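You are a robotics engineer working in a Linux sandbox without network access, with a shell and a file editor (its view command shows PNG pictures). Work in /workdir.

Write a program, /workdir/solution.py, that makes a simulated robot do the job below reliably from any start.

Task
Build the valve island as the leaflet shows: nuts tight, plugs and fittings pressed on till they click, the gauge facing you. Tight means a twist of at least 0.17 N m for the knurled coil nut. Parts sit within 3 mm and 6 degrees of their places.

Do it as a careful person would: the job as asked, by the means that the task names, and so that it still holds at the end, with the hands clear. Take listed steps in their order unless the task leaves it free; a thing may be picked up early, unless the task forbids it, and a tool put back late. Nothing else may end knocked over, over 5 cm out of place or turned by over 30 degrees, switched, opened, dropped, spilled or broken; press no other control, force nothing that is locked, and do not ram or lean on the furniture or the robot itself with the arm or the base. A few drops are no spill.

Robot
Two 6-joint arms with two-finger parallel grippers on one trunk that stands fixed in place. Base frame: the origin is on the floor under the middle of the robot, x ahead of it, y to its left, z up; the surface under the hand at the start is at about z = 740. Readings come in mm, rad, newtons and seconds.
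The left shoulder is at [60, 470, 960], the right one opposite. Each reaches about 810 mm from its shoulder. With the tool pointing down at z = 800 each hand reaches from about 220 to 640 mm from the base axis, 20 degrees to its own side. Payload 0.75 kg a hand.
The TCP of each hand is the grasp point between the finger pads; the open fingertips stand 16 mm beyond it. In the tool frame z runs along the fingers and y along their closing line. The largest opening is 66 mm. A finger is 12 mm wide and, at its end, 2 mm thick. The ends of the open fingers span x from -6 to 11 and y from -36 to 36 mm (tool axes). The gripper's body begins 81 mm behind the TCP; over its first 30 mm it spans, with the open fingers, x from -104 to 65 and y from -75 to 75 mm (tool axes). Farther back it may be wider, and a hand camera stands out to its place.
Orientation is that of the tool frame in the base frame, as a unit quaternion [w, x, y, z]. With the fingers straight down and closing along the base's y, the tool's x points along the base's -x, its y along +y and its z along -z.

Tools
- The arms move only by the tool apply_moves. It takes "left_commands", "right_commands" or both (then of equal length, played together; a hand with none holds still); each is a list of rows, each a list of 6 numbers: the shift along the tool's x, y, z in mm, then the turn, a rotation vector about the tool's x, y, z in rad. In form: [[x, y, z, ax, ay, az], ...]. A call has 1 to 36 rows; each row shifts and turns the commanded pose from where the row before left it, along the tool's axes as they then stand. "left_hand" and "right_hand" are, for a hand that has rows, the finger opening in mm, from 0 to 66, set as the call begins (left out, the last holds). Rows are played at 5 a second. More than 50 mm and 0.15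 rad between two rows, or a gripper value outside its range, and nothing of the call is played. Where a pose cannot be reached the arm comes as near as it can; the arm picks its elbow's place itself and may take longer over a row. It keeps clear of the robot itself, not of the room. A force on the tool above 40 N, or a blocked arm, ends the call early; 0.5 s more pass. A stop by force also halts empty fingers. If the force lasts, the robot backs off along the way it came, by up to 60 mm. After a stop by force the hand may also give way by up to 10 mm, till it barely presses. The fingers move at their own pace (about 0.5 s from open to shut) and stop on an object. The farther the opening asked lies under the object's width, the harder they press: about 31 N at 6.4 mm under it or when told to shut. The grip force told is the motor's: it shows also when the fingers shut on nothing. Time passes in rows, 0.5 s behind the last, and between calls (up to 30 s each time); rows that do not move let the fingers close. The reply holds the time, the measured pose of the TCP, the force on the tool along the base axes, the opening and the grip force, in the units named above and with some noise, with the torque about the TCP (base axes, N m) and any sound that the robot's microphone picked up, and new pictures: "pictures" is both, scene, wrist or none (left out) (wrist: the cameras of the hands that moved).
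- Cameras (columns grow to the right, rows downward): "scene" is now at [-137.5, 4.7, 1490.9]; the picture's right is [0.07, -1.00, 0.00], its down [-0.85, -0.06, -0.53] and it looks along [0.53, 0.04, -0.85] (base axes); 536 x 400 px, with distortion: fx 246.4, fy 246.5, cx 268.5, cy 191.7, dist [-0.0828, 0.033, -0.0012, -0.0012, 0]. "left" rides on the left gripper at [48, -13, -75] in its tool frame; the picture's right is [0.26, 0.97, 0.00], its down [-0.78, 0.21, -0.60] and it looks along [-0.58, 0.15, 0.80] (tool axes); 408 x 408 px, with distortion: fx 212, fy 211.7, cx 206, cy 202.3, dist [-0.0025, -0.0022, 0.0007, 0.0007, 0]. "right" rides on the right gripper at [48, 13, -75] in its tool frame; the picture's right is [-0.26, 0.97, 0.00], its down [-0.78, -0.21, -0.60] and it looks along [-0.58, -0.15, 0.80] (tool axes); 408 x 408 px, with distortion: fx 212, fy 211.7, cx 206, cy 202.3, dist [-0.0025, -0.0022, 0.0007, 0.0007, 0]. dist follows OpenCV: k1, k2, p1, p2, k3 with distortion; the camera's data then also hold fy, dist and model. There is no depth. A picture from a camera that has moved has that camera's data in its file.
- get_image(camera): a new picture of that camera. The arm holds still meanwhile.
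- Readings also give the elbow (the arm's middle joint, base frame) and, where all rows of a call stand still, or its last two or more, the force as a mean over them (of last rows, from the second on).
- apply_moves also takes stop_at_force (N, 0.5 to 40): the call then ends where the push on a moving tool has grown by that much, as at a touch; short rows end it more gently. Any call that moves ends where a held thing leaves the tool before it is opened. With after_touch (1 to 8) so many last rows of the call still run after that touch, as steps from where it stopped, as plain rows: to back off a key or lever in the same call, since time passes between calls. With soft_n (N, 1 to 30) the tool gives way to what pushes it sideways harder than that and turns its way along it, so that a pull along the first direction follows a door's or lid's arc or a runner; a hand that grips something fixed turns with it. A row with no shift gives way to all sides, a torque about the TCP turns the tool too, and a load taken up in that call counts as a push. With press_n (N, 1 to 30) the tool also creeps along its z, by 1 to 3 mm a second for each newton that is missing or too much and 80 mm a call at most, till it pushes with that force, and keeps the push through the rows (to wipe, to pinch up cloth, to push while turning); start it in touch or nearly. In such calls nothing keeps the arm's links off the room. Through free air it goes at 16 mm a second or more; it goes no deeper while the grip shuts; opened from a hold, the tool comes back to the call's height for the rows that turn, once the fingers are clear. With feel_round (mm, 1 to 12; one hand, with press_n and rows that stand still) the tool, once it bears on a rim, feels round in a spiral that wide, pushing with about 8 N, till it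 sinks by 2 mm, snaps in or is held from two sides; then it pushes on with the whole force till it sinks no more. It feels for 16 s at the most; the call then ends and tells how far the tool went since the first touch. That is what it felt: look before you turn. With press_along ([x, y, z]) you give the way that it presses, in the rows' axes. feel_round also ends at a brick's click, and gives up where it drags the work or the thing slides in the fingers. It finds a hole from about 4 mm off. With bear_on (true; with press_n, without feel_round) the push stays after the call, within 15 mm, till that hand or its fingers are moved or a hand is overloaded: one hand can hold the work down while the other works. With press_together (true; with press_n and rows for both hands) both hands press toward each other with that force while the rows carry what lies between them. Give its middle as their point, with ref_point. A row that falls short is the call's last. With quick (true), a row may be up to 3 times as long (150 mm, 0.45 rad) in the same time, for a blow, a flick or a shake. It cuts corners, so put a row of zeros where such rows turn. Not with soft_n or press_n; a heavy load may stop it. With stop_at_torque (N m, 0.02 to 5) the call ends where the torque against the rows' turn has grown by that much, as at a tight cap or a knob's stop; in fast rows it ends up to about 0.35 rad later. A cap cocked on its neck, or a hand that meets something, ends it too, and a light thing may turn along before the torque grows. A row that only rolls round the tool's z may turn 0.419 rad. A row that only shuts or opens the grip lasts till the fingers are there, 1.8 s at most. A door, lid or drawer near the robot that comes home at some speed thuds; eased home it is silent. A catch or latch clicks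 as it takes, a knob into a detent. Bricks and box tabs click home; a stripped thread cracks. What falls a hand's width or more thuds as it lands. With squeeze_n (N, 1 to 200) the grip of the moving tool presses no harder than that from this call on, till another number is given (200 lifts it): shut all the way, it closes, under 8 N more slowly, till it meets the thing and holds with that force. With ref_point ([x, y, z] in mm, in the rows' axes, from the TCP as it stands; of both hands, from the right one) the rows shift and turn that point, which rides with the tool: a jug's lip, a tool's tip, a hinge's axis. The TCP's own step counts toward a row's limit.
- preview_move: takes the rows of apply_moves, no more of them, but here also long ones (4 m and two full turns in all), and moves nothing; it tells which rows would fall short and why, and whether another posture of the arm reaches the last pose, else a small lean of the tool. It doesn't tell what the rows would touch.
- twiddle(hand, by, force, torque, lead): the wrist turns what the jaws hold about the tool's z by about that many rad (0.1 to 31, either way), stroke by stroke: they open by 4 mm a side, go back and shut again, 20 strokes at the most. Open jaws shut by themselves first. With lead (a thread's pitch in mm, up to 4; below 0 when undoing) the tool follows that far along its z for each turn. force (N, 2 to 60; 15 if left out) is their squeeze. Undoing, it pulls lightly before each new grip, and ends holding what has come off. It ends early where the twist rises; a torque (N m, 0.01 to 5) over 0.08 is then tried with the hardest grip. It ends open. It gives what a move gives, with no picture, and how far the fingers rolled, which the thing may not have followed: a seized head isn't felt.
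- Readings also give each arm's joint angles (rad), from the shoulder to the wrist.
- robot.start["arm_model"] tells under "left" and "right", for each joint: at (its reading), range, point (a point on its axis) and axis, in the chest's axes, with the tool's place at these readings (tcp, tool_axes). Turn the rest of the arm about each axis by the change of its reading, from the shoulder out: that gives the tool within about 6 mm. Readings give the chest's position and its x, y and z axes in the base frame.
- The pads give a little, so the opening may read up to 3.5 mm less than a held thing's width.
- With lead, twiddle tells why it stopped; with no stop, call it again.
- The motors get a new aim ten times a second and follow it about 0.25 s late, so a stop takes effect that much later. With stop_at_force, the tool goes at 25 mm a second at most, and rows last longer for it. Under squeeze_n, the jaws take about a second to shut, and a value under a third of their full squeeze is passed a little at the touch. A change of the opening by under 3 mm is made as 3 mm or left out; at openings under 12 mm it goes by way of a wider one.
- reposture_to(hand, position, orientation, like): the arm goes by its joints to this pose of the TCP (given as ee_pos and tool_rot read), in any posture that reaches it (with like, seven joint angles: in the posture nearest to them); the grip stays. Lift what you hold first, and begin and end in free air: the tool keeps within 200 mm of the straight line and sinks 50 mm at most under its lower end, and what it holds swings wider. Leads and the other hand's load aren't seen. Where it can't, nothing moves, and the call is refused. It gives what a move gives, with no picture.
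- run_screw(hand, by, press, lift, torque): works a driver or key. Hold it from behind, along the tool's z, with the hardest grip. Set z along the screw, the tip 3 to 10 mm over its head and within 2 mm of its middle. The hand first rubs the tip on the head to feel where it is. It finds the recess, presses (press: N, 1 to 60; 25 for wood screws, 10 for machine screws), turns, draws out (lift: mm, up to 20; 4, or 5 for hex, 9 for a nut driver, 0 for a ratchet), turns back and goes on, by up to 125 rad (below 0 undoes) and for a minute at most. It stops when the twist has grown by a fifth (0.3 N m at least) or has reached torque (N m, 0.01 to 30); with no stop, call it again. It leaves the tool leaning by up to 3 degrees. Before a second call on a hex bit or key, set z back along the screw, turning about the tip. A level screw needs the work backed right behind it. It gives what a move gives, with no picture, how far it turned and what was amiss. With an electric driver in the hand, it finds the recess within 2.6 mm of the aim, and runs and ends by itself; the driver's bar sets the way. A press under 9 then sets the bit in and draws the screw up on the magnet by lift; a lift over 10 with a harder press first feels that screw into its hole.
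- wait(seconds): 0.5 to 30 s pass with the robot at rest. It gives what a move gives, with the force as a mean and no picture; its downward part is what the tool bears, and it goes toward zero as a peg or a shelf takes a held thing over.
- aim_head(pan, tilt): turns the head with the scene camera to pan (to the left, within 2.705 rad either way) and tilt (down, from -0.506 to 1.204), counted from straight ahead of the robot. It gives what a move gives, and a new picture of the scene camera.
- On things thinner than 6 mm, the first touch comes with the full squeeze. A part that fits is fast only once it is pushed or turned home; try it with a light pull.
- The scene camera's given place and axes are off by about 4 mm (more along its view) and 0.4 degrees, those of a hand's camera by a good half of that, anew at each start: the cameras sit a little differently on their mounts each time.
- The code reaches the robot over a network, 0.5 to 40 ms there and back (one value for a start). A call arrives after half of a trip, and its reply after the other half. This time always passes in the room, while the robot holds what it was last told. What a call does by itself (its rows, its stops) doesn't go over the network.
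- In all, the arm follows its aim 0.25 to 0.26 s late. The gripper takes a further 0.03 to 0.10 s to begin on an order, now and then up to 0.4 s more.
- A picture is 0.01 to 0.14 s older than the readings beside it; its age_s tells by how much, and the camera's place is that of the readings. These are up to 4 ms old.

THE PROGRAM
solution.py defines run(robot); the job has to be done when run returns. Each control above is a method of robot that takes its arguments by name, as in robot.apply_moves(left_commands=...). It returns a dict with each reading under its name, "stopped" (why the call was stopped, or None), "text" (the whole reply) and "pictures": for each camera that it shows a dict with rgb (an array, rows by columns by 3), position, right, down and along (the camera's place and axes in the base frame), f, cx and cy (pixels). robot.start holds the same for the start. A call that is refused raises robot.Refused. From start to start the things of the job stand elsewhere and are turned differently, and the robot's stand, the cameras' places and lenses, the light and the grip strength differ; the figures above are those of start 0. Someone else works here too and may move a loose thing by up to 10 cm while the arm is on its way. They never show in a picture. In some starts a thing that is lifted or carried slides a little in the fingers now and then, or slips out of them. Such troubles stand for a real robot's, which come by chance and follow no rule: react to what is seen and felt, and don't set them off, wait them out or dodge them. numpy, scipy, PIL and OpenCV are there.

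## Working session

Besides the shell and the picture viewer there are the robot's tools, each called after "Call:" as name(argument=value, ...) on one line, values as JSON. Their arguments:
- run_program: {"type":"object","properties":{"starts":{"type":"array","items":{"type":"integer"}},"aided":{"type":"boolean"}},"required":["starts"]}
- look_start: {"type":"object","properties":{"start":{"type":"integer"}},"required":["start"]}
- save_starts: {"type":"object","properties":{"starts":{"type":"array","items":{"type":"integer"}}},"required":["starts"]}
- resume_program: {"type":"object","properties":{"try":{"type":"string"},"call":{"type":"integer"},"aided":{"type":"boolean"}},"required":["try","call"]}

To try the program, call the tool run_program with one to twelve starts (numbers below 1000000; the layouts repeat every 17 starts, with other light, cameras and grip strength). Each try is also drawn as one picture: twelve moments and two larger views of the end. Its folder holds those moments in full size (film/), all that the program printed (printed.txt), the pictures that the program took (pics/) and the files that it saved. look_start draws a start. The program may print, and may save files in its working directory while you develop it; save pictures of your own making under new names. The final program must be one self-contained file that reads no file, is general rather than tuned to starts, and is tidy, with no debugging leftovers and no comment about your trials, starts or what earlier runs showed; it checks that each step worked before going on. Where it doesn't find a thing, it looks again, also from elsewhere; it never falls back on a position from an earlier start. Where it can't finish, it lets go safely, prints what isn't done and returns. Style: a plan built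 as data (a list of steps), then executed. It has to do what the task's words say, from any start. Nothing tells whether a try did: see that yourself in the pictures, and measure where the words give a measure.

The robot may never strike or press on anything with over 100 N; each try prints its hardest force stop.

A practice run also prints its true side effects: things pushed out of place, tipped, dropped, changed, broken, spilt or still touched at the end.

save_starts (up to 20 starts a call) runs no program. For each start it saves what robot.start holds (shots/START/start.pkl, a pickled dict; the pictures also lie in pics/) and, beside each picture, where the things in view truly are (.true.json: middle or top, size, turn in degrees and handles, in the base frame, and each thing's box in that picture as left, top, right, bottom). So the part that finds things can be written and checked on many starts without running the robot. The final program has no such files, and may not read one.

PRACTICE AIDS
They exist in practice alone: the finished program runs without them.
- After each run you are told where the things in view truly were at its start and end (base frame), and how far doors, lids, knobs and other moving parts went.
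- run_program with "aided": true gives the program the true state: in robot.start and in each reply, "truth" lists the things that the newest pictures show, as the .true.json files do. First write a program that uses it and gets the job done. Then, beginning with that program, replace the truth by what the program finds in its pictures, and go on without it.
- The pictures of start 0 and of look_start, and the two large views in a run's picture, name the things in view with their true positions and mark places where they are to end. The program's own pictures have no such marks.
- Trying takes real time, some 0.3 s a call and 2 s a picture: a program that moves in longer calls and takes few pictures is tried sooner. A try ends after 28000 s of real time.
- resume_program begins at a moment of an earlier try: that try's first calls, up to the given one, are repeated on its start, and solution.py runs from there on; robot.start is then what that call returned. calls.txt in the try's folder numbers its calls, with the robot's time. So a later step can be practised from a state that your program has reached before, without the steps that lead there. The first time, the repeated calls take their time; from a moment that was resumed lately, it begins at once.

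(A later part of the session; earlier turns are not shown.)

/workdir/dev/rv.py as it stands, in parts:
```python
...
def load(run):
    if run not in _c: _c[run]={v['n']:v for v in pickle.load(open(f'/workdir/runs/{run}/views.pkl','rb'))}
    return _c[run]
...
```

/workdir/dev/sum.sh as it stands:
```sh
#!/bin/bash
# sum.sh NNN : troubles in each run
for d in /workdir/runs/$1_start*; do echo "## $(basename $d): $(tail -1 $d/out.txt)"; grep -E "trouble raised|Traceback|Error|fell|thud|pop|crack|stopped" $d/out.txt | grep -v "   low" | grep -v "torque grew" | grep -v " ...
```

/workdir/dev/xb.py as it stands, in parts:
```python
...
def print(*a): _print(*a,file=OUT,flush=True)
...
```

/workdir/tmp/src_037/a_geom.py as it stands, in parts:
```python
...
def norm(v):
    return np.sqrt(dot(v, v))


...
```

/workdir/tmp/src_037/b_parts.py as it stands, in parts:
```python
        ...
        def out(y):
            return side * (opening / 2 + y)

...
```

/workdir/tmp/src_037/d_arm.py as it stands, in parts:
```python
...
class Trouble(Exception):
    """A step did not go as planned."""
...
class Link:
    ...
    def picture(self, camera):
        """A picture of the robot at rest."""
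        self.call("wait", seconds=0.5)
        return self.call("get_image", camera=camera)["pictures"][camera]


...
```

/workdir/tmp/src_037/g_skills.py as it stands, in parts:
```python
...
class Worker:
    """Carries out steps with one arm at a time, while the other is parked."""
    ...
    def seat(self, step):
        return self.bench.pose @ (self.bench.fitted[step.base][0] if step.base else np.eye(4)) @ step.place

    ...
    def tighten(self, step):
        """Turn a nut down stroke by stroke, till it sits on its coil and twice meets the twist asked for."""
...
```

Call:
run_program(starts=[31,32,33,34,35,36,37,38,39,40,41,42])

```text
start 31: the program ran to its end; ended at 2094 s after 1151 calls; force stops 0; side effects: none; picture: runs/037_start31/film.png
truly, at the start (base frame, mm): blue valve middle [418.0, 67.0, 753.0], turned -52.0 degrees; solenoid coil middle [587.0, 266.0, 755.0], turned -87.0 degrees; green valve middle [367.0, 199.0, 753.0], turned -87.0 degrees; solenoid coil middle [628.0, 196.0, 755.0], turned -103.0 degrees; red valve middle [486.0, 139.0, 753.0], turned -99.0 degrees; solenoid coil middle [626.0, 115.0, 755.0], turned -111.0 degrees; knurled coil nut middle [356.0, -133.0, 748.0], turned 94.0 degrees; coil plug middle [492.0, -216.0, 754.0], turned -95.0 degrees; knurled coil nut middle [475.0, -261.0, 748.0], turned 93.0 degrees; coil plug middle [465.0, -319.0, 754.0], turned -90.0 degrees; knurled coil nut middle [398.0, -270.0, 748.0], turned 108.0 degrees; coil plug middle [524.0, -298.0, 754.0], turned -74.0 degrees; bronze silencer middle [604.0, -240.0, 770.0], turned -82.0 degrees; bronze silencer middle [614.0, -309.0, 770.0], turned -82.0 degrees; stem elbow middle [660.0, -239.0, 765.0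], turned -82.0 degrees; pressure gauge middle [669.0, -302.0, 778.0], turned -82.0 degrees
truly, at the end (base frame, mm): blue valve middle [577.0, 2.0, 781.0], turned -90.0 degrees; solenoid coil middle [575.0, -53.0, 809.0], turned -89.0 degrees; green valve middle [577.0, -52.0, 781.0], turned -90.0 degrees; solenoid coil middle [576.0, -108.0, 809.0], turned -90.0 degrees; red valve middle [577.0, -107.0, 781.0], turned -90.0 degrees; solenoid coil middle [576.0, 3.0, 809.0], turned -89.0 degrees; knurled coil nut middle [591.0, 2.0, 832.0], turned -6.0 degrees; coil plug middle [553.0, 2.0, 819.0], turned -89.0 degrees; knurled coil nut middle [591.0, -53.0, 832.0], turned 0.0 degrees; coil plug middle [553.0, -53.0, 819.0], turned -90.0 degrees; knurled coil nut middle [591.0, -107.0, 832.0], turned -37.0 degrees; coil plug middle [553.0, -108.0, 819.0], turned -91.0 degrees; bronze silencer middle [599.0, 53.0, 791.0], turned 124.0 degrees; bronze silencer middle [555.0, 53.0, 791.0], turned -9.0 degrees; stem elbow middle [551.0, -164.0, 786.0], turned -90.0 degrees; pressure gauge middle [603.0, -157.0, 800.0], turned -90.0 degrees
The valve island is built.

start 32: the program ran to its end; ended at 2103 s after 1147 calls; force stops 0; side effects: none; picture: runs/037_start32/film.png
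truly, at the start (base frame, mm): blue valve middle [408.0, 20.0, 753.0], turned -76.0 degrees; solenoid coil middle [614.0, 264.0, 755.0], turned -120.0 degrees; green valve middle [486.0, 283.0, 753.0], turned -108.0 degrees; solenoid coil middle [495.0, 91.0, 755.0], turned -116.0 degrees; red valve middle [456.0, 166.0, 753.0], turned -104.0 degrees; solenoid coil middle [580.0, 123.0, 755.0], turned -113.0 degrees; knurled coil nut middle [447.0, -230.0, 748.0], turned 79.0 degrees; coil plug middle [489.0, -140.0, 754.0], turned -83.0 degrees; knurled coil nut middle [367.0, -200.0, 748.0], turned 119.0 degrees; coil plug middle [479.0, -285.0, 754.0], turned -123.0 degrees; knurled coil nut middle [346.0, -276.0, 748.0], turned 92.0 degrees; coil plug middle [496.0, -340.0, 754.0], turned -121.0 degrees; bronze silencer middle [600.0, -278.0, 770.0], turned -93.0 degrees; bronze silencer middle [596.0, -348.0, 770.0], turned -93.0 degrees; stem elbow middle [655.0, -287.0, 765.0], turned -93.0 degrees; pressure gauge middle [652.0, -351.0, 778.0], turned -93.0 degrees
truly, at the end (base frame, mm): blue valve middle [577.0, 3.0, 781.0], turned -89.0 degrees; solenoid coil middle [576.0, -107.0, 809.0], turned -90.0 degrees; green valve middle [577.0, -53.0, 781.0], turned -90.0 degrees; solenoid coil middle [576.0, 2.0, 809.0], turned -89.0 degrees; red valve middle [577.0, -108.0, 781.0], turned -90.0 degrees; solenoid coil middle [575.0, -53.0, 809.0], turned -89.0 degrees; knurled coil nut middle [591.0, 3.0, 832.0], turned 178.0 degrees; coil plug middle [553.0, -107.0, 819.0], turned -91.0 degrees; knurled coil nut middle [591.0, -53.0, 832.0], turned 29.0 degrees; coil plug middle [553.0, 2.0, 819.0], turned -89.0 degrees; knurled coil nut middle [591.0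, -108.0, 832.0], turned -170.0 degrees; coil plug middle [553.0, -53.0, 819.0], turned -90.0 degrees; bronze silencer middle [555.0, 53.0, 791.0], turned -41.0 degrees; bronze silencer middle [599.0, 52.0, 791.0], turned -104.0 degrees; stem elbow middle [551.0, -164.0, 786.0], turned -90.0 degrees; pressure gauge middle [603.0, -157.0, 800.0], turned -90.0 degrees
The valve island is built.

start 33: the program ran to its end; ended at 1880 s after 1025 calls; force stops 0; side effects: none; picture: runs/037_start33/film.png
truly, at the start (base frame, mm): blue valve middle [418.0, 32.0, 753.0], turned -106.0 degrees; solenoid coil middle [572.0, 283.0, 755.0], turned -88.0 degrees; green valve middle [358.0, 162.0, 753.0], turned -107.0 degrees; solenoid coil middle [617.0, 207.0, 755.0], turned -107.0 degrees; red valve middle [499.0, 143.0, 753.0], turned -98.0 degrees; solenoid coil middle [592.0, 113.0, 755.0], turned -97.0 degrees; knurled coil nut middle [405.0, -194.0, 748.0], turned 72.0 degrees; coil plug middle [498.0, -260.0, 754.0], turned -90.0 degrees; knurled coil nut middle [408.0, -246.0, 748.0], turned 123.0 degrees; coil plug middle [525.0, -315.0, 754.0], turned -112.0 degrees; knurled coil nut middle [382.0, -330.0, 748.0], turned 98.0 degrees; coil plug middle [521.0, -373.0, 754.0], turned -78.0 degrees; bronze silencer middle [592.0, -265.0, 770.0], turned -66.0 degrees; bronze silencer middle [621.0, -329.0, 770.0], turned -66.0 degrees; stem elbow middle [646.0, -248.0, 765.0], turned -66.0 degrees; pressure gauge middle [672.0, -306.0, 778.0], turned -66.0 degrees
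truly, at the end (base frame, mm): blue valve middle [577.0, 3.0, 781.0], turned -89.0 degrees; solenoid coil middle [576.0, -52.0, 809.0], turned -90.0 degrees; green valve middle [577.0, -53.0, 781.0], turned -90.0 degrees; solenoid coil middle [576.0, -107.0, 809.0], turned -89.0 degrees; red valve middle [577.0, -108.0, 781.0], turned -89.0 degrees; solenoid coil middle [576.0, 3.0, 809.0], turned -89.0 degrees; knurled coil nut middle [591.0, 2.0, 832.0], turned 162.0 degrees; coil plug middle [554.0, 3.0, 819.0], turned -91.0 degrees; knurled coil nut middle [591.0, -53.0, 832.0], turned 40.0 degrees; coil plug middle [553.0, -52.0, 819.0], turned -90.0 degrees; knurled coil nut middle [591.0, -107.0, 832.0], turned -150.0 degrees; coil plug middle [553.0, -108.0, 819.0], turned -91.0 degrees; bronze silencer middle [599.0, 52.0, 791.0], turned 140.0 degrees; bronze silencer middle [555.0, 52.0, 791.0], turned 0.0 degrees; stem elbow middle [551.0, -164.0, 786.0], turned -90.0 degrees; pressure gauge middle [603.0, -157.0, 800.0], turned -90.0 degrees
The valve island is built.

start 34: the program ran to its end; ended at 1960 s after 1075 calls; force stops 0; side effects: none; picture: runs/037_start34/film.png
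truly, at the start (base frame, mm): blue valve middle [379.0, 102.0, 753.0], turned -88.0 degrees; solenoid coil middle [624.0, 258.0, 755.0], turned -58.0 degrees; green valve middle [394.0, 237.0, 753.0], turned -106.0 degrees; solenoid coil middle [471.0, 71.0, 755.0], turned -78.0 degrees; red valve middle [377.0, 147.0, 753.0], turned -90.0 degrees; solenoid coil middle [585.0, 139.0, 755.0], turned -113.0 degrees; knurled coil nut middle [397.0, -219.0, 748.0], turned 121.0 degrees; coil plug middle [464.0, -199.0, 754.0], turned -125.0 degrees; knurled coil nut middle [477.0, -314.0, 748.0], turned 72.0 degrees; coil plug middle [527.0, -311.0, 754.0], turned -113.0 degrees; knurled coil nut middle [445.0, -249.0, 748.0], turned 88.0 degrees; coil plug middle [499.0, -247.0, 754.0], turned -75.0 degrees; bronze silencer middle [605.0, -249.0, 770.0], turned -68.0 degrees; bronze silencer middle [631.0, -315.0, 770.0], turned -68.0 degrees; stem elbow middle [660.0, -235.0, 765.0], turned -68.0 degrees; pressure gauge middle [683.0, -294.0, 778.0], turned -68.0 degrees
truly, at the end (base frame, mm): blue valve middle [577.0, 3.0, 781.0], turned -90.0 degrees; solenoid coil middle [576.0, -107.0, 809.0], turned -90.0 degrees; green valve middle [577.0, -52.0, 781.0], turned -90.0 degrees; solenoid coil middle [576.0, 3.0, 809.0], turned -89.0 degrees; red valve middle [577.0, -107.0, 781.0], turned -90.0 degrees; solenoid coil middle [576.0, -52.0, 809.0], turned -90.0 degrees; knurled coil nut middle [591.0, -107.0, 832.0], turned 23.0 degrees; coil plug middle [553.0, 2.0, 819.0], turned -91.0 degrees; knurled coil nut middle [591.0, -52.0, 832.0], turned -176.0 degrees; coil plug middle [553.0, -52.0, 819.0], turned -91.0 degrees; knurled coil nut middle [591.0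, 3.0, 832.0], turned 19.0 degrees; coil plug middle [553.0, -107.0, 819.0], turned -91.0 degrees; bronze silencer middle [599.0, 53.0, 791.0], turned 126.0 degrees; bronze silencer middle [555.0, 53.0, 791.0], turned 0.0 degrees; stem elbow middle [551.0, -164.0, 786.0], turned -91.0 degrees; pressure gauge middle [603.0, -157.0, 800.0], turned -90.0 degrees
The valve island is built.

start 35: the program ran to its end; ended at 2037 s after 1112 calls; force stops 0; side effects: none; picture: runs/037_start35/film.png
truly, at the start (base frame, mm): blue valve middle [479.0, 92.0, 753.0], turned -80.0 degrees; solenoid coil middle [474.0, 220.0, 755.0], turned -80.0 degrees; green valve middle [445.0, 284.0, 753.0], turned -108.0 degrees; solenoid coil middle [658.0, 199.0, 755.0], turned -123.0 degrees; red valve middle [363.0, 74.0, 753.0], turned -112.0 degrees; solenoid coil middle [565.0, 182.0, 755.0], turned -72.0 degrees; knurled coil nut middle [472.0, -158.0, 748.0], turned 124.0 degrees; coil plug middle [407.0, -117.0, 754.0], turned -52.0 degrees; knurled coil nut middle [432.0, -252.0, 748.0], turned 54.0 degrees; coil plug middle [483.0, -305.0, 754.0], turned -85.0 degrees; knurled coil nut middle [407.0, -354.0, 748.0], turned 116.0 degrees; coil plug middle [517.0, -249.0, 754.0], turned -80.0 degrees; bronze silencer middle [599.0, -267.0, 770.0], turned -69.0 degrees; bronze silencer middle [624.0, -332.0, 770.0], turned -69.0 degrees; stem elbow middle [654.0, -253.0, 765.0], turned -69.0 degrees; pressure gauge middle [676.0, -313.0, 778.0], turned -69.0 degrees
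truly, at the end (base frame, mm): blue valve middle [577.0, 2.0, 781.0], turned -90.0 degrees; solenoid coil middle [576.0, -52.0, 809.0], turned -90.0 degrees; green valve middle [577.0, -52.0, 781.0], turned -90.0 degrees; solenoid coil middle [576.0, -107.0, 809.0], turned -90.0 degrees; red valve middle [577.0, -107.0, 781.0], turned -90.0 degrees; solenoid coil middle [576.0, 3.0, 809.0], turned -91.0 degrees; knurled coil nut middle [591.0, 3.0, 832.0], turned -155.0 degrees; coil plug middle [553.0, -52.0, 819.0], turned -91.0 degrees; knurled coil nut middle [591.0, -53.0, 832.0], turned -27.0 degrees; coil plug middle [553.0, -107.0, 819.0], turned -91.0 degrees; knurled coil nut middle [591.0, -108.0, 832.0], turned -161.0 degrees; coil plug middle [553.0, 3.0, 819.0], turned -91.0 degrees; bronze silencer middle [599.0, 52.0, 791.0], turned -98.0 degrees; bronze silencer middle [555.0, 53.0, 791.0], turned 0.0 degrees; stem elbow middle [551.0, -164.0, 786.0], turned -90.0 degrees; pressure gauge middle [603.0, -157.0, 800.0], turned -90.0 degrees
The valve island is built.

start 36: the program ran to its end; ended at 1839 s after 1009 calls; force stops 0; side effects: none; picture: runs/037_start36/film.png
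truly, at the start (base frame, mm): blue valve middle [419.0, 15.0, 753.0], turned -58.0 degrees; solenoid coil middle [527.0, 276.0, 755.0], turned -90.0 degrees; green valve middle [389.0, 201.0, 753.0], turned -118.0 degrees; solenoid coil middle [605.0, 221.0, 755.0], turned -75.0 degrees; red valve middle [516.0, 142.0, 753.0], turned -86.0 degrees; solenoid coil middle [632.0, 133.0, 755.0], turned -102.0 degrees; knurled coil nut middle [394.0, -216.0, 748.0], turned 88.0 degrees; coil plug middle [486.0, -152.0, 754.0], turned -125.0 degrees; knurled coil nut middle [403.0, -320.0, 748.0], turned 118.0 degrees; coil plug middle [555.0, -302.0, 754.0], turned -80.0 degrees; knurled coil nut middle [475.0, -272.0, 748.0], turned 98.0 degrees; coil plug middle [468.0, -365.0, 754.0], turned -104.0 degrees; bronze silencer middle [612.0, -246.0, 770.0], turned -89.0 degrees; bronze silencer middle [613.0, -316.0, 770.0], turned -89.0 degrees; stem elbow middle [668.0, -252.0, 765.0], turned -89.0 degrees; pressure gauge middle [669.0, -315.0, 778.0], turned -89.0 degrees
truly, at the end (base frame, mm): blue valve middle [577.0, 2.0, 781.0], turned -90.0 degrees; solenoid coil middle [576.0, -52.0, 809.0], turned -90.0 degrees; green valve middle [577.0, -53.0, 781.0], turned -90.0 degrees; solenoid coil middle [576.0, 3.0, 809.0], turned -90.0 degrees; red valve middle [577.0, -107.0, 781.0], turned -90.0 degrees; solenoid coil middle [575.0, -107.0, 809.0], turned -89.0 degrees; knurled coil nut middle [591.0, -53.0, 832.0], turned -2.0 degrees; coil plug middle [553.0, 3.0, 819.0], turned -91.0 degrees; knurled coil nut middle [591.0, -108.0, 832.0], turned 36.0 degrees; coil plug middle [553.0, -107.0, 819.0], turned -90.0 degrees; knurled coil nut middle [591.0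, 3.0, 832.0], turned -163.0 degrees; coil plug middle [553.0, -52.0, 819.0], turned -91.0 degrees; bronze silencer middle [599.0, 52.0, 791.0], turned 118.0 degrees; bronze silencer middle [555.0, 53.0, 791.0], turned -20.0 degrees; stem elbow middle [551.0, -164.0, 786.0], turned -90.0 degrees; pressure gauge middle [603.0, -157.0, 800.0], turned -90.0 degrees
The valve island is built.

start 37: the program ran to its end; ended at 1969 s after 1098 calls; force stops 0; side effects: none; picture: runs/037_start37/film.png
truly, at the start (base frame, mm): blue valve middle [383.0, 26.0, 753.0], turned -115.0 degrees; solenoid coil middle [689.0, 267.0, 755.0], turned -82.0 degrees; green valve middle [469.0, 277.0, 753.0], turned -51.0 degrees; solenoid coil middle [456.0, 115.0, 755.0], turned -74.0 degrees; red valve middle [406.0, 195.0, 753.0], turned -94.0 degrees; solenoid coil middle [547.0, 165.0, 755.0], turned -100.0 degrees; knurled coil nut middle [484.0, -156.0, 748.0], turned 126.0 degrees; coil plug middle [503.0, -238.0, 754.0], turned -84.0 degrees; knurled coil nut middle [404.0, -192.0, 748.0], turned 69.0 degrees; coil plug middle [568.0, -267.0, 754.0], turned -103.0 degrees; knurled coil nut middle [470.0, -318.0, 748.0], turned 117.0 degrees; coil plug middle [563.0, -358.0, 754.0], turned -55.0 degrees; bronze silencer middle [650.0, -256.0, 770.0], turned -102.0 degrees; bronze silencer middle [635.0, -324.0, 770.0], turned -102.0 degrees; stem elbow middle [703.0, -274.0, 765.0], turned -102.0 degrees; pressure gauge middle [690.0, -336.0, 778.0], turned -102.0 degrees
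truly, at the end (base frame, mm): blue valve middle [577.0, 2.0, 781.0], turned -89.0 degrees; solenoid coil middle [576.0, -107.0, 809.0], turned -90.0 degrees; green valve middle [577.0, -52.0, 781.0], turned -90.0 degrees; solenoid coil middle [576.0, 2.0, 809.0], turned -90.0 degrees; red valve middle [577.0, -107.0, 781.0], turned -90.0 degrees; solenoid coil middle [575.0, -52.0, 809.0], turned -90.0 degrees; knurled coil nut middle [591.0, 2.0, 832.0], turned -153.0 degrees; coil plug middle [553.0, -52.0, 819.0], turned -90.0 degrees; knurled coil nut middle [591.0, -53.0, 832.0], turned -17.0 degrees; coil plug middle [553.0, 2.0, 819.0], turned -89.0 degrees; knurled coil nut middle [591.0, -108.0, 832.0], turned 38.0 degrees; coil plug middle [553.0, -107.0, 819.0], turned -91.0 degrees; bronze silencer middle [555.0, 52.0, 791.0], turned -60.0 degrees; bronze silencer middle [599.0, 52.0, 791.0], turned -115.0 degrees; stem elbow middle [551.0, -164.0, 786.0], turned -89.0 degrees; pressure gauge middle [603.0, -157.0, 800.0], turned -90.0 degrees
The valve island is built.

start 38: the program ran to its end; ended at 1957 s after 1059 calls; force stops 0; side effects: none; picture: runs/037_start38/film.png
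truly, at the start (base frame, mm): blue valve middle [374.0, 10.0, 753.0], turned -128.0 degrees; solenoid coil middle [591.0, 266.0, 755.0], turned -89.0 degrees; green valve middle [503.0, 253.0, 753.0], turned -68.0 degrees; solenoid coil middle [508.0, 173.0, 755.0], turned -102.0 degrees; red valve middle [455.0, 107.0, 753.0], turned -123.0 degrees; solenoid coil middle [623.0, 109.0, 755.0], turned -96.0 degrees; knurled coil nut middle [418.0, -127.0, 748.0], turned 110.0 degrees; coil plug middle [491.0, -116.0, 754.0], turned -75.0 degrees; knurled coil nut middle [331.0, -194.0, 748.0], turned 72.0 degrees; coil plug middle [431.0, -287.0, 754.0], turned -97.0 degrees; knurled coil nut middle [435.0, -229.0, 748.0], turned 86.0 degrees; coil plug middle [469.0, -334.0, 754.0], turned -104.0 degrees; bronze silencer middle [593.0, -284.0, 770.0], turned -76.0 degrees; bronze silencer middle [610.0, -352.0, 770.0], turned -76.0 degrees; stem elbow middle [649.0, -277.0, 765.0], turned -76.0 degrees; pressure gauge middle [664.0, -338.0, 778.0], turned -76.0 degrees
truly, at the end (base frame, mm): blue valve middle [577.0, 3.0, 781.0], turned -90.0 degrees; solenoid coil middle [576.0, -107.0, 809.0], turned -90.0 degrees; green valve middle [577.0, -52.0, 781.0], turned -90.0 degrees; solenoid coil middle [576.0, -52.0, 809.0], turned -90.0 degrees; red valve middle [577.0, -107.0, 781.0], turned -90.0 degrees; solenoid coil middle [576.0, 3.0, 809.0], turned -89.0 degrees; knurled coil nut middle [591.0, 3.0, 832.0], turned 20.0 degrees; coil plug middle [553.0, -52.0, 819.0], turned -90.0 degrees; knurled coil nut middle [591.0, -107.0, 832.0], turned -30.0 degrees; coil plug middle [553.0, 2.0, 819.0], turned -89.0 degrees; knurled coil nut middle [591.0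, -52.0, 832.0], turned -174.0 degrees; coil plug middle [553.0, -107.0, 819.0], turned -91.0 degrees; bronze silencer middle [599.0, 53.0, 791.0], turned -99.0 degrees; bronze silencer middle [555.0, 53.0, 791.0], turned 0.0 degrees; stem elbow middle [551.0, -164.0, 786.0], turned -89.0 degrees; pressure gauge middle [603.0, -157.0, 800.0], turned -90.0 degrees
The valve island is built.

start 39: the program ran to its end; ended at 1952 s after 1065 calls; force stops 0; side effects: none; picture: runs/037_start39/film.png
truly, at the start (base frame, mm): blue valve middle [459.0, 32.0, 753.0], turned -69.0 degrees; solenoid coil middle [490.0, 156.0, 755.0], turned -94.0 degrees; green valve middle [428.0, 271.0, 753.0], turned -73.0 degrees; solenoid coil middle [573.0, 197.0, 755.0], turned -98.0 degrees; red valve middle [383.0, 186.0, 753.0], turned -59.0 degrees; solenoid coil middle [656.0, 132.0, 755.0], turned -61.0 degrees; knurled coil nut middle [376.0, -116.0, 748.0], turned 70.0 degrees; coil plug middle [475.0, -119.0, 754.0], turned -102.0 degrees; knurled coil nut middle [482.0, -242.0, 748.0], turned 77.0 degrees; coil plug middle [401.0, -268.0, 754.0], turned -91.0 degrees; knurled coil nut middle [433.0, -349.0, 748.0], turned 109.0 degrees; coil plug middle [491.0, -351.0, 754.0], turned -71.0 degrees; bronze silencer middle [656.0, -246.0, 770.0], turned -124.0 degrees; bronze silencer middle [617.0, -305.0, 770.0], turned -124.0 degrees; stem elbow middle [699.0, -283.0, 765.0], turned -124.0 degrees; pressure gauge middle [663.0, -336.0, 778.0], turned -124.0 degrees
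truly, at the end (base frame, mm): blue valve middle [577.0, 3.0, 781.0], turned -90.0 degrees; solenoid coil middle [576.0, 2.0, 809.0], turned -90.0 degrees; green valve middle [577.0, -53.0, 781.0], turned -90.0 degrees; solenoid coil middle [576.0, -52.0, 809.0], turned -91.0 degrees; red valve middle [577.0, -107.0, 781.0], turned -90.0 degrees; solenoid coil middle [575.0, -107.0, 809.0], turned -90.0 degrees; knurled coil nut middle [591.0, -52.0, 832.0], turned -22.0 degrees; coil plug middle [554.0, 2.0, 819.0], turned -91.0 degrees; knurled coil nut middle [591.0, 2.0, 832.0], turned 168.0 degrees; coil plug middle [553.0, -52.0, 819.0], turned -92.0 degrees; knurled coil nut middle [591.0, -108.0, 832.0], turned -145.0 degrees; coil plug middle [553.0, -107.0, 819.0], turned -90.0 degrees; bronze silencer middle [555.0, 53.0, 791.0], turned -99.0 degrees; bronze silencer middle [599.0, 52.0, 791.0], turned -115.0 degrees; stem elbow middle [551.0, -164.0, 786.0], turned -90.0 degrees; pressure gauge middle [603.0, -157.0, 800.0], turned -90.0 degrees
The valve island is built.

start 40: the program ran to its end; ended at 1885 s after 994 calls; force stops 0; side effects: none; picture: runs/037_start40/film.png
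truly, at the start (base frame, mm): blue valve middle [449.0, 54.0, 753.0], turned -120.0 degrees; solenoid coil middle [624.0, 271.0, 755.0], turned -61.0 degrees; green valve middle [476.0, 256.0, 753.0], turned -106.0 degrees; solenoid coil middle [639.0, 197.0, 755.0], turned -111.0 degrees; red valve middle [371.0, 165.0, 753.0], turned -118.0 degrees; solenoid coil middle [668.0, 98.0, 755.0], turned -85.0 degrees; knurled coil nut middle [415.0, -223.0, 748.0], turned 95.0 degrees; coil plug middle [488.0, -228.0, 754.0], turned -116.0 degrees; knurled coil nut middle [452.0, -285.0, 748.0], turned 94.0 degrees; coil plug middle [511.0, -304.0, 754.0], turned -57.0 degrees; knurled coil nut middle [372.0, -282.0, 748.0], turned 127.0 degrees; coil plug middle [439.0, -370.0, 754.0], turned -84.0 degrees; bronze silencer middle [587.0, -273.0, 770.0], turned -91.0 degrees; bronze silencer middle [586.0, -343.0, 770.0], turned -91.0 degrees; stem elbow middle [643.0, -281.0, 765.0], turned -91.0 degrees; pressure gauge middle [642.0, -344.0, 778.0], turned -91.0 degrees
truly, at the end (base frame, mm): blue valve middle [577.0, 3.0, 781.0], turned -90.0 degrees; solenoid coil middle [576.0, 3.0, 809.0], turned -90.0 degrees; green valve middle [577.0, -52.0, 781.0], turned -90.0 degrees; solenoid coil middle [575.0, -52.0, 809.0], turned -90.0 degrees; red valve middle [577.0, -107.0, 781.0], turned -90.0 degrees; solenoid coil middle [575.0, -107.0, 809.0], turned -90.0 degrees; knurled coil nut middle [591.0, 2.0, 832.0], turned 25.0 degrees; coil plug middle [554.0, 3.0, 819.0], turned -90.0 degrees; knurled coil nut middle [591.0, -53.0, 832.0], turned 12.0 degrees; coil plug middle [553.0, -52.0, 819.0], turned -90.0 degrees; knurled coil nut middle [591.0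, -108.0, 832.0], turned 38.0 degrees; coil plug middle [553.0, -107.0, 819.0], turned -91.0 degrees; bronze silencer middle [555.0, 53.0, 791.0], turned -40.0 degrees; bronze silencer middle [599.0, 52.0, 791.0], turned -93.0 degrees; stem elbow middle [551.0, -164.0, 786.0], turned -90.0 degrees; pressure gauge middle [603.0, -157.0, 800.0], turned -90.0 degrees
The valve island is built.

start 41: the program ran to its end; ended at 2047 s after 1084 calls; force stops 0; side effects: none; picture: runs/037_start41/film.png
truly, at the start (base frame, mm): blue valve middle [430.0, 25.0, 753.0], turned -83.0 degrees; solenoid coil middle [628.0, 265.0, 755.0], turned -72.0 degrees; green valve middle [382.0, 176.0, 753.0], turned -85.0 degrees; solenoid coil middle [612.0, 192.0, 755.0], turned -94.0 degrees; red valve middle [500.0, 217.0, 753.0], turned -96.0 degrees; solenoid coil middle [488.0, 115.0, 755.0], turned -70.0 degrees; knurled coil nut middle [480.0, -104.0, 748.0], turned 77.0 degrees; coil plug middle [488.0, -199.0, 754.0], turned -86.0 degrees; knurled coil nut middle [342.0, -260.0, 748.0], turned 102.0 degrees; coil plug middle [522.0, -252.0, 754.0], turned -100.0 degrees; knurled coil nut middle [381.0, -308.0, 748.0], turned 81.0 degrees; coil plug middle [465.0, -291.0, 754.0], turned -67.0 degrees; bronze silencer middle [607.0, -261.0, 770.0], turned -85.0 degrees; bronze silencer middle [614.0, -331.0, 770.0], turned -85.0 degrees; stem elbow middle [664.0, -263.0, 765.0], turned -85.0 degrees; pressure gauge middle [669.0, -326.0, 778.0], turned -85.0 degrees
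truly, at the end (base frame, mm): blue valve middle [577.0, 2.0, 781.0], turned -90.0 degrees; solenoid coil middle [576.0, -107.0, 809.0], turned -90.0 degrees; green valve middle [577.0, -53.0, 781.0], turned -90.0 degrees; solenoid coil middle [576.0, -52.0, 809.0], turned -90.0 degrees; red valve middle [577.0, -108.0, 781.0], turned -90.0 degrees; solenoid coil middle [576.0, 2.0, 809.0], turned -90.0 degrees; knurled coil nut middle [591.0, 3.0, 832.0], turned 149.0 degrees; coil plug middle [554.0, 2.0, 819.0], turned -90.0 degrees; knurled coil nut middle [591.0, -108.0, 832.0], turned 1.0 degrees; coil plug middle [553.0, -52.0, 819.0], turned -90.0 degrees; knurled coil nut middle [591.0, -53.0, 832.0], turned -170.0 degrees; coil plug middle [553.0, -107.0, 819.0], turned -91.0 degrees; bronze silencer middle [599.0, 52.0, 791.0], turned -116.0 degrees; bronze silencer middle [555.0, 52.0, 791.0], turned -9.0 degrees; stem elbow middle [551.0, -164.0, 786.0], turned -90.0 degrees; pressure gauge middle [603.0, -158.0, 800.0], turned -90.0 degrees
The valve island is built.

start 42: the program ran to its end; ended at 1872 s after 1003 calls; force stops 0; side effects: none; picture: runs/037_start42/film.png
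truly, at the start (base frame, mm): blue valve middle [364.0, 35.0, 753.0], turned -54.0 degrees; solenoid coil middle [555.0, 278.0, 755.0], turned -76.0 degrees; green valve middle [358.0, 142.0, 753.0], turned -111.0 degrees; solenoid coil middle [487.0, 212.0, 755.0], turned -120.0 degrees; red valve middle [465.0, 85.0, 753.0], turned -68.0 degrees; solenoid coil middle [613.0, 147.0, 755.0], turned -77.0 degrees; knurled coil nut middle [352.0, -140.0, 748.0], turned 128.0 degrees; coil plug middle [459.0, -149.0, 754.0], turned -116.0 degrees; knurled coil nut middle [469.0, -246.0, 748.0], turned 64.0 degrees; coil plug middle [451.0, -319.0, 754.0], turned -93.0 degrees; knurled coil nut middle [352.0, -349.0, 748.0], turned 92.0 degrees; coil plug middle [419.0, -249.0, 754.0], turned -69.0 degrees; bronze silencer middle [594.0, -273.0, 770.0], turned -65.0 degrees; bronze silencer middle [623.0, -336.0, 770.0], turned -65.0 degrees; stem elbow middle [647.0, -255.0, 765.0], turned -65.0 degrees; pressure gauge middle [674.0, -313.0, 778.0], turned -65.0 degrees
truly, at the end (base frame, mm): blue valve middle [577.0, 2.0, 781.0], turned -89.0 degrees; solenoid coil middle [575.0, -107.0, 809.0], turned -90.0 degrees; green valve middle [577.0, -53.0, 781.0], turned -90.0 degrees; solenoid coil middle [576.0, -52.0, 809.0], turned -90.0 degrees; red valve middle [577.0, -108.0, 781.0], turned -90.0 degrees; solenoid coil middle [576.0, 2.0, 809.0], turned -90.0 degrees; knurled coil nut middle [591.0, -53.0, 832.0], turned 30.0 degrees; coil plug middle [553.0, 2.0, 819.0], turned -90.0 degrees; knurled coil nut middle [591.0, 3.0, 832.0], turned -6.0 degrees; coil plug middle [553.0, -52.0, 819.0], turned -91.0 degrees; knurled coil nut middle [591.0,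 -108.0, 832.0], turned -169.0 degrees; coil plug middle [553.0, -107.0, 819.0], turned -91.0 degrees; bronze silencer middle [599.0, 52.0, 791.0], turned 142.0 degrees; bronze silencer middle [555.0, 52.0, 791.0], turned 10.0 degrees; stem elbow middle [551.0, -164.0, 786.0], turned -89.0 degrees; pressure gauge middle [603.0, -158.0, 800.0], turned -90.0 degrees
The valve island is built.
```

```bash
cd /workdir; dev/sum.sh 037 8 | cut -c1-130; grep -h "torque" runs/037_start31/out.txt | head -8 | cut -c1-200; grep -h -B1 -A3 "torque" runs/037_start31/calls.txt | tail -6 | cut -c1-260
```

```text
## 037_start31: [1151 p155 t2094 c108] END
[184 p32 t294 c23]   trouble raised: the red valve is not where it was
[270 p46 t454 c32]   >> apply_moves stopped in row 6 (left hand): the held thing left the tool; the commanded pose is now the meas
[270 p46 t454 c32] TROUBLE the left arm was stopped in row 6 (left hand): the held thing left the tool; the commanded pose is now 
## 037_start32: [1147 p155 t2103 c131] END
[102 p19 t166 c17]   >> apply_moves stopped in row 10 (left hand): the held thing left the tool; the commanded pose is now the mea
[102 p19 t166 c17] TROUBLE the left arm was stopped in row 10 (left hand): the held thing left the tool; the commanded pose is now
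[246 p42 t413 c47]   >> apply_moves stopped in row 8 (right hand): the held thing left the tool; the commanded pose is now the mea
[246 p42 t413 c47] TROUBLE the right arm was stopped in row 8 (right hand): the held thing left the tool; the commanded pose is no
## 037_start33: [1025 p131 t1880 c82] END
## 037_start34: [1075 p143 t1960 c94] END
[97 p19 t164 c20]   trouble raised: the green valve is not where it was
## 037_start35: [1112 p146 t2037 c96] END
[203 p34 t326 c25]   trouble raised: the red valve is not where it was
[722 p93 t1313 c58]   trouble raised: the fingers have missed the green nut
## 037_start36: [1009 p132 t1839 c83] END
## 037_start37: [1098 p144 t1969 c93] END
[124 p23 t207 c20]   trouble raised: the green valve is not where it was
## 037_start38: [1059 p149 t1958 c104] END
[118 p22 t191 c19]   trouble raised: the green valve is not where it was
[267 p45 t446 c32]   >> apply_moves stopped in row 6 (left hand): the held thing left the tool; the commanded pose is now the meas
[267 p45 t446 c32] TROUBLE the left arm was stopped in row 6 (left hand): the held thing left the tool; the commanded pose is now 
## 037_start39: [1065 p136 t1952 c86] END
## 037_start40: [994 p132 t1885 c81] END
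## 037_start41: [1084 p149 t2047 c131] END
[117 p22 t194 c17]   trouble raised: the green valve is not where it was
## 037_start42: [1003 p130 t1872 c80] END
[616 p92 t1120 c64]   >> apply_moves stopped in row 8 (right hand): the torque grew by the amount asked; the commanded pose is now the measured one ['stopped in row 8 (right hand): the torque grew by 
[623 p92 t1129 c64]   >> apply_moves stopped in row 3 (right hand): the torque grew by the amount asked; the commanded pose is now the measured one ['stopped in row 3 (right hand): the torque grew by 
[769 p103 t1436 c71]   >> apply_moves stopped in row 8 (right hand): the torque grew by the amount asked; the commanded pose is now the measured one ['stopped in row 8 (right hand): the torque grew by
[774 p103 t1443 c71]   >> apply_moves stopped in row 3 (right hand): the torque grew by the amount asked; the commanded pose is now the measured one ['stopped in row 3 (right hand): the torque grew by
[909 p114 t1713 c79]   >> apply_moves stopped in row 8 (right hand): the torque grew by the amount asked; the commanded pose is now the measured one ['stopped in row 8 (right hand): the torque grew by
[914 p114 t1720 c79]   >> apply_moves stopped in row 3 (right hand): the torque grew by the amount asked; the commanded pose is now the measured one ['stopped in row 3 (right hand): the torque grew by
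```

```bash
cd /workdir && cat dev/dbg.py | head -60; ls runs/037_start31; head -c 600 runs/037_start31/calls.txt; cat runs/037_start31/printed.txt
```

```text
# ---- development harness
import pickle,time,os,traceback
np.set_printoptions(precision=2,suppress=True,linewidth=220)
DEG=np.array([1,1,1,57.3,57.3,57.3])
OUT=open('out.txt','w');CALLS=[0,0,0.0];VIEWS=[];LOG=[]
def note(*a):
    if isinstance(a[-1],Exception) and not isinstance(a[-1],Trouble): a=a+(''.join(traceback.format_exception(a[-1])),)
    print(f'[{CALLS[0]} p{CALLS[1]} t{CALLS[2]:.0f} c{time.process_time():.0f}]',*[float(x) if isinstance(x,np.floating) else x for x in a],file=OUT,flush=True)
_call=Link.call
def _logged(self,tool,**k):
    before=self.reading;r=_call(self,tool,**k);CALLS[0]+=1;CALLS[2]=r.get('t',CALLS[2])
    if r.get('pictures'): CALLS[1]+=1
    if tool=='wait':
        mv=[np.array(r[a+'_ee_pos'])-before[a+'_ee_pos'] for a in ('left','right')];mv=max(mv,key=norm)
        if norm(mv)>0.5: note('  settle',mv)
    extra=[l for l in r.get('text','').splitlines() if not l.startswith(('left','right','chest','head','t:','stops so','picture'))]
    if (extra and tool=='apply_moves') or r.get('stopped'): note('  >>',tool,r.get('stopped'),extra)
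    LOG.append((tool,k,{a:b for a,b in r.items() if a!='pictures'}));return r
Link.call=_logged
_view=Arm.view
def _viewed(self,picture=None):
    v=_view(self,picture)
    w=WORKER[0]
    if picture is None and w.bench:
        VIEWS.append(dict(n=CALLS[1],call=CALLS[0],arm=self.name,pic={k:x for k,x in dict(rgb=v.rgb.astype('u1'),f=v.focal[0],fy=v.focal[1],cx=v.centre[0],cy=v.centre[1],dist=v.dist).items()},
            pose=v.pose,tool=self.pose,opening=self.opening,M=w.bench.pose,things=[(t.kind,t.pose) for t in w.bench.things if t is not w.load],
            fitted={k:p for k,(p,_) in w.bench.fitted.items()},load=w.load and (w.load.kind,w.held)))
    return v
Arm.view=_viewed
WORKER=[None]
_init=Worker.__init__
def _made(self,robot): WORKER[0]=self;_init(self,robot)
Worker.__init__=_made
def _state(w):
    b=w.bench
    return dict(calls=list(CALLS),arms=[{k:v for k,v in a.__dict__.items() if k!='link'} for a in w.arms],arm=w.arm and w.arm.name,M=b.pose,bare=np.packbits(b.bare>0),
        things=[(t.kind,t.pose) for t in b.things],missing=list(b.missing),fitted={k:p for k,(p,_) in b.fitted.items()})
_carry=Worker.carry_out
def _carried(self,step):
    pickle.dump(_state(self),open(f'state_{step.action}_{step.name.replace(" ","_")}.pkl','wb'));note('=====',step.action,step.name)
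    if STOP_AT and step.name==STOP_AT: raise Trouble('dev stop')
    return _carry(self,step)
Worker.carry_out=_carried
_tinit=Trouble.__init__
def _troubled(self,*a): _tinit(self,*a);note('  trouble raised:',str(a[0])[:150])
Trouble.__init__=_troubled
_take_in=Bench.take_in
def _taken(self,v):
    if not v.hiding:
        VIEWS.append(dict(n=CALLS[1],call=CALLS[0],arm='scene',pic=dict(rgb=v.rgb.astype('u1'),f=v.focal[0],fy=v.focal[1],cx=v.centre[0],cy=v.centre[1],dist=v.dist),pose=v.pose,M=self.pose,
            things=[(t.kind,t.pose) for t in self.things],fitted={k:p for k,(p,_) in self.fitted.items()},load=None))
    else: VIEWS[-1].update(pose=v.pose,tool=v.hiding[0][1])
    return _take_in(self,v)
Bench.take_in=_taken
RESUME,STOP_AT=None,None
_run=run
def _resumed(robot):
    st=pickle.load(open(RESUME,'rb'));CALLS[:]=st['calls']
    w=Worker.__new__(Worker);WORKER[0]=w;w.link=Link(robot);w.arms=[]
    for d in st['arms']:
calls.txt
film
film.png
log.pkl
out.txt
pics
printed.txt
solution.py
state_fit_blue_coil.pkl
state_fit_blue_nut.pkl
state_fit_blue_plug.pkl
state_fit_blue_valve.pkl
state_fit_front_left_silencer.pkl
state_fit_front_right_elbow.pkl
state_fit_green_coil.pkl
state_fit_green_nut.pkl
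state_fit_green_plug.pkl
state_fit_green_valve.pkl
state_fit_rear_left_silencer.pkl
state_fit_rear_right_gauge.pkl
state_fit_red_coil.pkl
state_fit_red_nut.pkl
state_fit_red_plug.pkl
state_fit_red_valve.pkl
state_tighten_blue_nut.pkl
state_tighten_green_nut.pkl
state_tighten_red_nut.pkl
views.pkl
1 0.8 s reposture_to
2 4.0 s apply_moves
3 4.7 s reposture_to
4 6.2 s apply_moves
5 7.0 s reposture_to
6 9.9 s apply_moves
7 11.1 s aim_head
8 13.3 s reposture_to
9 16.9 s apply_moves
10 17.9 s wait
11 17.9 s get_image
12 19.3 s reposture_to
13 21.5 s apply_moves
14 22.5 s wait
15 22.5 s get_image
16 23.5 s reposture_to
17 31.4 s apply_moves
18 32.4 s wait
19 32.4 s get_image
20 33.5 s reposture_to
21 36.0 s apply_moves
22 37.0 s wait
23 37.0 s get_image
24 38.0 s reposture_to
25 40.2 s apply_moves
26 41.2 s wait
27 41.2 s get_image
28 42.1 s reposture_to
29 45.5 s apply_moves
30 46.2 s repostThe valve island is built.
```

```bash
cd /workdir && cat > tmp/t6.py <<'EOF'
import pickle,glob,numpy as np
for d in sorted(glob.glob('/workdir/runs/037_start*')):
    L=pickle.load(open(d+'/log.pkl','rb'));free=[];out=[]
    for i,(tool,k,r) in enumerate(L):
        if 'stop_at_torque' in k:
            a='right' if 'right_commands' in k else 'left';m=r[a+'_moment'][2]
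            if r['stopped']: out.append(f"{m:.2f}(r{r['stopped'].split()[3]},free {np.median(free[-5:]):.2f})")
            else: free.append(m)
    print(d[-7:],*out)
EOF
python tmp/t6.py; grep -h "stroke" runs/037_start31/out.txt | sed -n '20,32p'
```

```text
start31 -0.26(r8,free 0.09) -0.09(r3,free 0.09) -0.28(r8,free 0.14) -0.19(r3,free 0.14) -0.21(r8,free 0.09) -0.23(r3,free 0.09)
start32 -0.30(r12,free 0.11) -0.21(r2,free 0.11) -0.25(r5,free 0.09) -0.27(r5,free 0.09) -0.12(r8,free 0.13) -0.24(r3,free 0.13)
start33 -0.31(r9,free 0.07) -0.32(r3,free 0.07) -0.19(r7,free 0.15) -0.17(r4,free 0.15) -0.30(r4,free 0.11) -0.30(r4,free 0.11)
start34 -0.18(r3,free 0.05) -0.21(r3,free 0.05) -0.16(r4,free 0.10) -0.11(r3,free 0.10) -0.11(r10,free 0.09) -0.23(r6,free 0.09)
start35 -0.13(r12,free 0.10) -0.28(r3,free 0.10) -0.32(r14,free 0.05) -0.42(r3,free 0.05) -0.25(r5,free 0.05) -0.04(r2,free 0.05)
start36 -0.20(r13,free 0.19) -0.23(r5,free 0.19) -0.36(r15,free 0.08) -0.28(r3,free 0.08) -0.14(r3,free 0.09) -0.24(r3,free 0.09)
start37 -0.24(r6,free 0.10) -0.11(r9,free 0.10) -0.21(r11,free 0.07) -0.12(r2,free 0.07) -0.18(r8,free 0.14) -0.12(r3,free 0.14)
start38 -0.16(r3,free 0.06) -0.12(r3,free 0.06) -0.26(r7,free 0.08) -0.16(r3,free 0.08) -0.30(r7,free 0.08) -0.21(r3,free 0.08)
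start39 -0.17(r4,free 0.09) -0.29(r4,free 0.09) -0.19(r5,free 0.13) -0.17(r2,free 0.13) -0.14(r3,free 0.10) -0.29(r3,free 0.10)
start40 -0.34(r13,free 0.07) -0.11(r3,free 0.07) -0.13(r6,free 0.13) -0.19(r3,free 0.13) -0.13(r8,free 0.13) -0.09(r3,free 0.13)
start41 0.03(r5,free 0.15) -0.01(r2,free 0.15) -0.15(r6,free 0.11) -0.14(r9,free 0.11) -0.14(r3,free 0.10) -0.24(r3,free 0.10)
start42 -0.09(r13,free 0.14) -0.30(r2,free 0.14) -0.26(r4,free 0.09) -0.30(r4,free 0.09) -0.13(r7,free 0.07) -0.28(r3,free 0.07)
[579 p90 t1032 c62]    stroke 2.37 True 2.0 22.5
[586 p91 t1043 c63]    stroke 2.15 True 2.0 22.8
[591 p91 t1054 c63]    stroke 1.89 True 2.0 22.8
[594 p91 t1063 c63]    stroke 1.63 True 2.0 22.8
[597 p91 t1072 c63]    stroke 1.36 True 2.0 22.2
[601 p91 t1082 c63]    stroke 1.1 True 2.0 22.0
[606 p92 t1092 c63]    stroke 0.72 True 2.0 22.2
[609 p92 t1101 c63]    stroke 0.46 True 2.0 22.2
[612 p92 t1110 c64]    stroke 0.2 True 2.0 22.2
[616 p92 t1120 c64]    stroke -0.07 False 40.0 22.0
[623 p92 t1129 c64]    stroke -0.07 False 62.8 22.2
[662 p99 t1184 c67]    stroke 8.2 True -6.0 22.8
[665 p99 t1194 c67]    stroke 7.89 True -6.0 22.5
```

```bash
cd /workdir && sed -n '60,90p' dev/dbg.py; cat dev/build.py; grep "=====" runs/037_start41/out.txt | sed -n 7,13p
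```

```text
    for d in st['arms']:
        a=Arm.__new__(Arm);a.__dict__.update(d);a.link=w.link;w.arms.append(a)
    w.arm=next((a for a in w.arms if a.name==st['arm']),None);w.load=w.held=w.width=w.route=None;w.viewpoints=itertools.cycle(VIEWPOINTS)
    b=w.bench=Bench(st['M'],st['missing']);b.bare=np.unpackbits(st['bare']).reshape(b.bare.shape).copy();b.things=[Thing(*t) for t in st['things']]
    plan=leaflet();kinds={s.name:s.kind for s in plan}
    for k,p in st['fitted'].items(): b.build_in(k,kinds[k],p)
    first=[f'state_{s.action}_{s.name.replace(" ","_")}.pkl' for s in plan].index(os.path.basename(RESUME))
    try:
        for s in plan[first:]: w.carry_out(s)
    except Trouble as e: print('Stopped',e)
    w.retire()
def run(robot):
    try: (_resumed if RESUME else _run)(robot)
    except Exception: note(traceback.format_exc());print('CRASH')
    finally:
        note('END');pickle.dump(VIEWS,open('views.pkl','wb'));pickle.dump(LOG,open('log.pkl','wb'))
import sys,glob,re
# build.py [final | NAME=value ...]: concatenates src/*.py (and the dev harness) into solution.py
s=''.join(open(f).read() for f in sorted(glob.glob('/workdir/src/[a-z]_*.py')))
if sys.argv[1:]==['final']:
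    s=re.sub(r'^ *note\(.*\n','',s,flags=re.M)
else:
    s+='\n\n'+open('/workdir/dev/dbg.py').read()
    for a in sys.argv[1:]:
        if '=' in a: k,v=a.split('=');s+=f'{k}={v!r}\n'
        else: s+=open(a).read()
compile(s,'solution.py','exec')
open('/workdir/solution.py','w').write(s)
[455 p75 t790 c81] ===== fit blue nut
[481 p80 t828 c83] ===== tighten blue nut
[621 p88 t1149 c88] ===== fit green nut
[648 p93 t1189 c90] ===== tighten green nut
[734 p99 t1423 c95] ===== fit red nut
[761 p104 t1460 c97] ===== tighten red nut
[852 p110 t1679 c102] ===== fit blue plug
```

```bash
cd /workdir && cat > dev/torq.py <<'EOF'

# ---- torque probe (development only)
def _probe(self,step):
    global TIGHT
    def yaw():
        self.link.picture(self.arm.name);seat=self.seat(step)[:3,3]
        t=min((t for t in self.link.reading['truth'] if 'nut' in t['name']),key=lambda t:norm(t['centre']-seat))
        return {k:v for k,v in t.items() if k not in ('box','size','handles')}
    for TIGHT in (0.2,0.17,0.2,0.25,0.3,0.4,0.5,0.7):
        try: self.tighten(step)
        except Trouble as e: print('trouble',e)
        print(TIGHT,yaw(),self.link.sounds)
    raise Trouble('dev stop')
Worker.carry_out=_probe
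EOF
python dev/build.py dev/torq.py RESUME=/workdir/runs/037_start41/state_tighten_blue_nut.pkl
```

```text
(no output)
```

Call:
resume_program(try="037_start41", call=481, aided=true)

```text
start 41: the program ran to its end; ended at 1586 s after 361 calls; force stops 0; side effects: none; picture: runs/038_start41/film.png
truly, at the start (base frame, mm): blue valve middle [430.0, 25.0, 753.0], turned -83.0 degrees; solenoid coil middle [628.0, 265.0, 755.0], turned -72.0 degrees; green valve middle [382.0, 176.0, 753.0], turned -85.0 degrees; solenoid coil middle [612.0, 192.0, 755.0], turned -94.0 degrees; red valve middle [500.0, 217.0, 753.0], turned -96.0 degrees; solenoid coil middle [488.0, 115.0, 755.0], turned -70.0 degrees; knurled coil nut middle [480.0, -104.0, 748.0], turned 77.0 degrees; coil plug middle [488.0, -199.0, 754.0], turned -86.0 degrees; knurled coil nut middle [342.0, -260.0, 748.0], turned 102.0 degrees; coil plug middle [522.0, -252.0, 754.0], turned -100.0 degrees; knurled coil nut middle [381.0, -308.0, 748.0], turned 81.0 degrees; coil plug middle [465.0, -291.0, 754.0], turned -67.0 degrees; bronze silencer middle [607.0, -261.0, 770.0], turned -85.0 degrees; bronze silencer middle [614.0, -331.0, 770.0], turned -85.0 degrees; stem elbow middle [664.0, -263.0, 765.0], turned -85.0 degrees; pressure gauge middle [669.0, -326.0, 778.0], turned -85.0 degrees
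truly, at the end (base frame, mm): blue valve middle [577.0, 3.0, 781.0], turned -90.0 degrees; solenoid coil middle [576.0, -107.0, 809.0], turned -90.0 degrees; green valve middle [577.0, -53.0, 781.0], turned -90.0 degrees; solenoid coil middle [575.0, -52.0, 809.0], turned -90.0 degrees; red valve middle [577.0, -108.0, 781.0], turned -90.0 degrees; solenoid coil middle [576.0, 3.0, 809.0], turned -91.0 degrees; knurled coil nut middle [591.0, 2.0, 832.0], turned 125.0 degrees; coil plug middle [488.0, -199.0, 754.0], turned -86.0 degrees; knurled coil nut middle [342.0, -260.0, 748.0], turned 102.0 degrees; coil plug middle [522.0, -252.0, 754.0], turned -100.0 degrees; knurled coil nut middle [381.0, -308.0, 748.0], turned 81.0 degrees; coil plug middle [465.0, -291.0, 754.0], turned -67.0 degrees; bronze silencer middle [607.0, -261.0, 770.0], turned -85.0 degrees; bronze silencer middle [614.0, -331.0, 770.0], turned -85.0 degrees; stem elbow middle [664.0, -263.0, 765.0], turned -85.0 degrees; pressure gauge middle [669.0, -326.0, 778.0], turned -85.0 degrees
0.2 {'name': 'knurled coil nut', 'centre': [591.0, 2.0, 832.0], 'yaw': 149.0, 'tilt': 0, 'foot_top_z': [824.0, 840.0]} []
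0.17 {'name': 'knurled coil nut', 'centre': [591.0, 2.0, 832.0], 'yaw': 148.0, 'tilt': 0, 'foot_top_z': [824.0, 840.0]} []
0.2 {'name': 'knurled coil nut', 'centre': [591.0, 2.0, 832.0], 'yaw': 147.0, 'tilt': 0, 'foot_top_z': [824.0, 840.0]} []
0.25 {'name': 'knurled coil nut', 'centre': [591.0, 2.0, 832.0], 'yaw': 146.0, 'tilt': 0, 'foot_top_z': [824.0, 840.0]} []
0.3 {'name': 'knurled coil nut', 'centre': [591.0, 2.0, 832.0], 'yaw': 146.0, 'tilt': 0, 'foot_top_z': [824.0, 840.0]} []
trouble the blue nut does not get tight
0.4 {'name': 'knurled coil nut', 'centre': [591.0, 2.0, 832.0], 'yaw': 141.0, 'tilt': 0, 'foot_top_z': [824.0, 840.0]} []
trouble the blue nut does not get tight
0.5 {'name': 'knurled coil nut', 'centre': [591.0, 2.0, 832.0], 'yaw': 138.0, 'tilt': 0, 'foot_top_z': [824.0, 840.0]} []
trouble the blue nut does not get tight
0.7 {'name': 'knurled coil nut', 'centre': [591.0, 2.0, 832.0], 'yaw': 125.0, 'tilt': 0, 'foot_top_z': [824.0, 840.0]} []
Stopped dev stop
```

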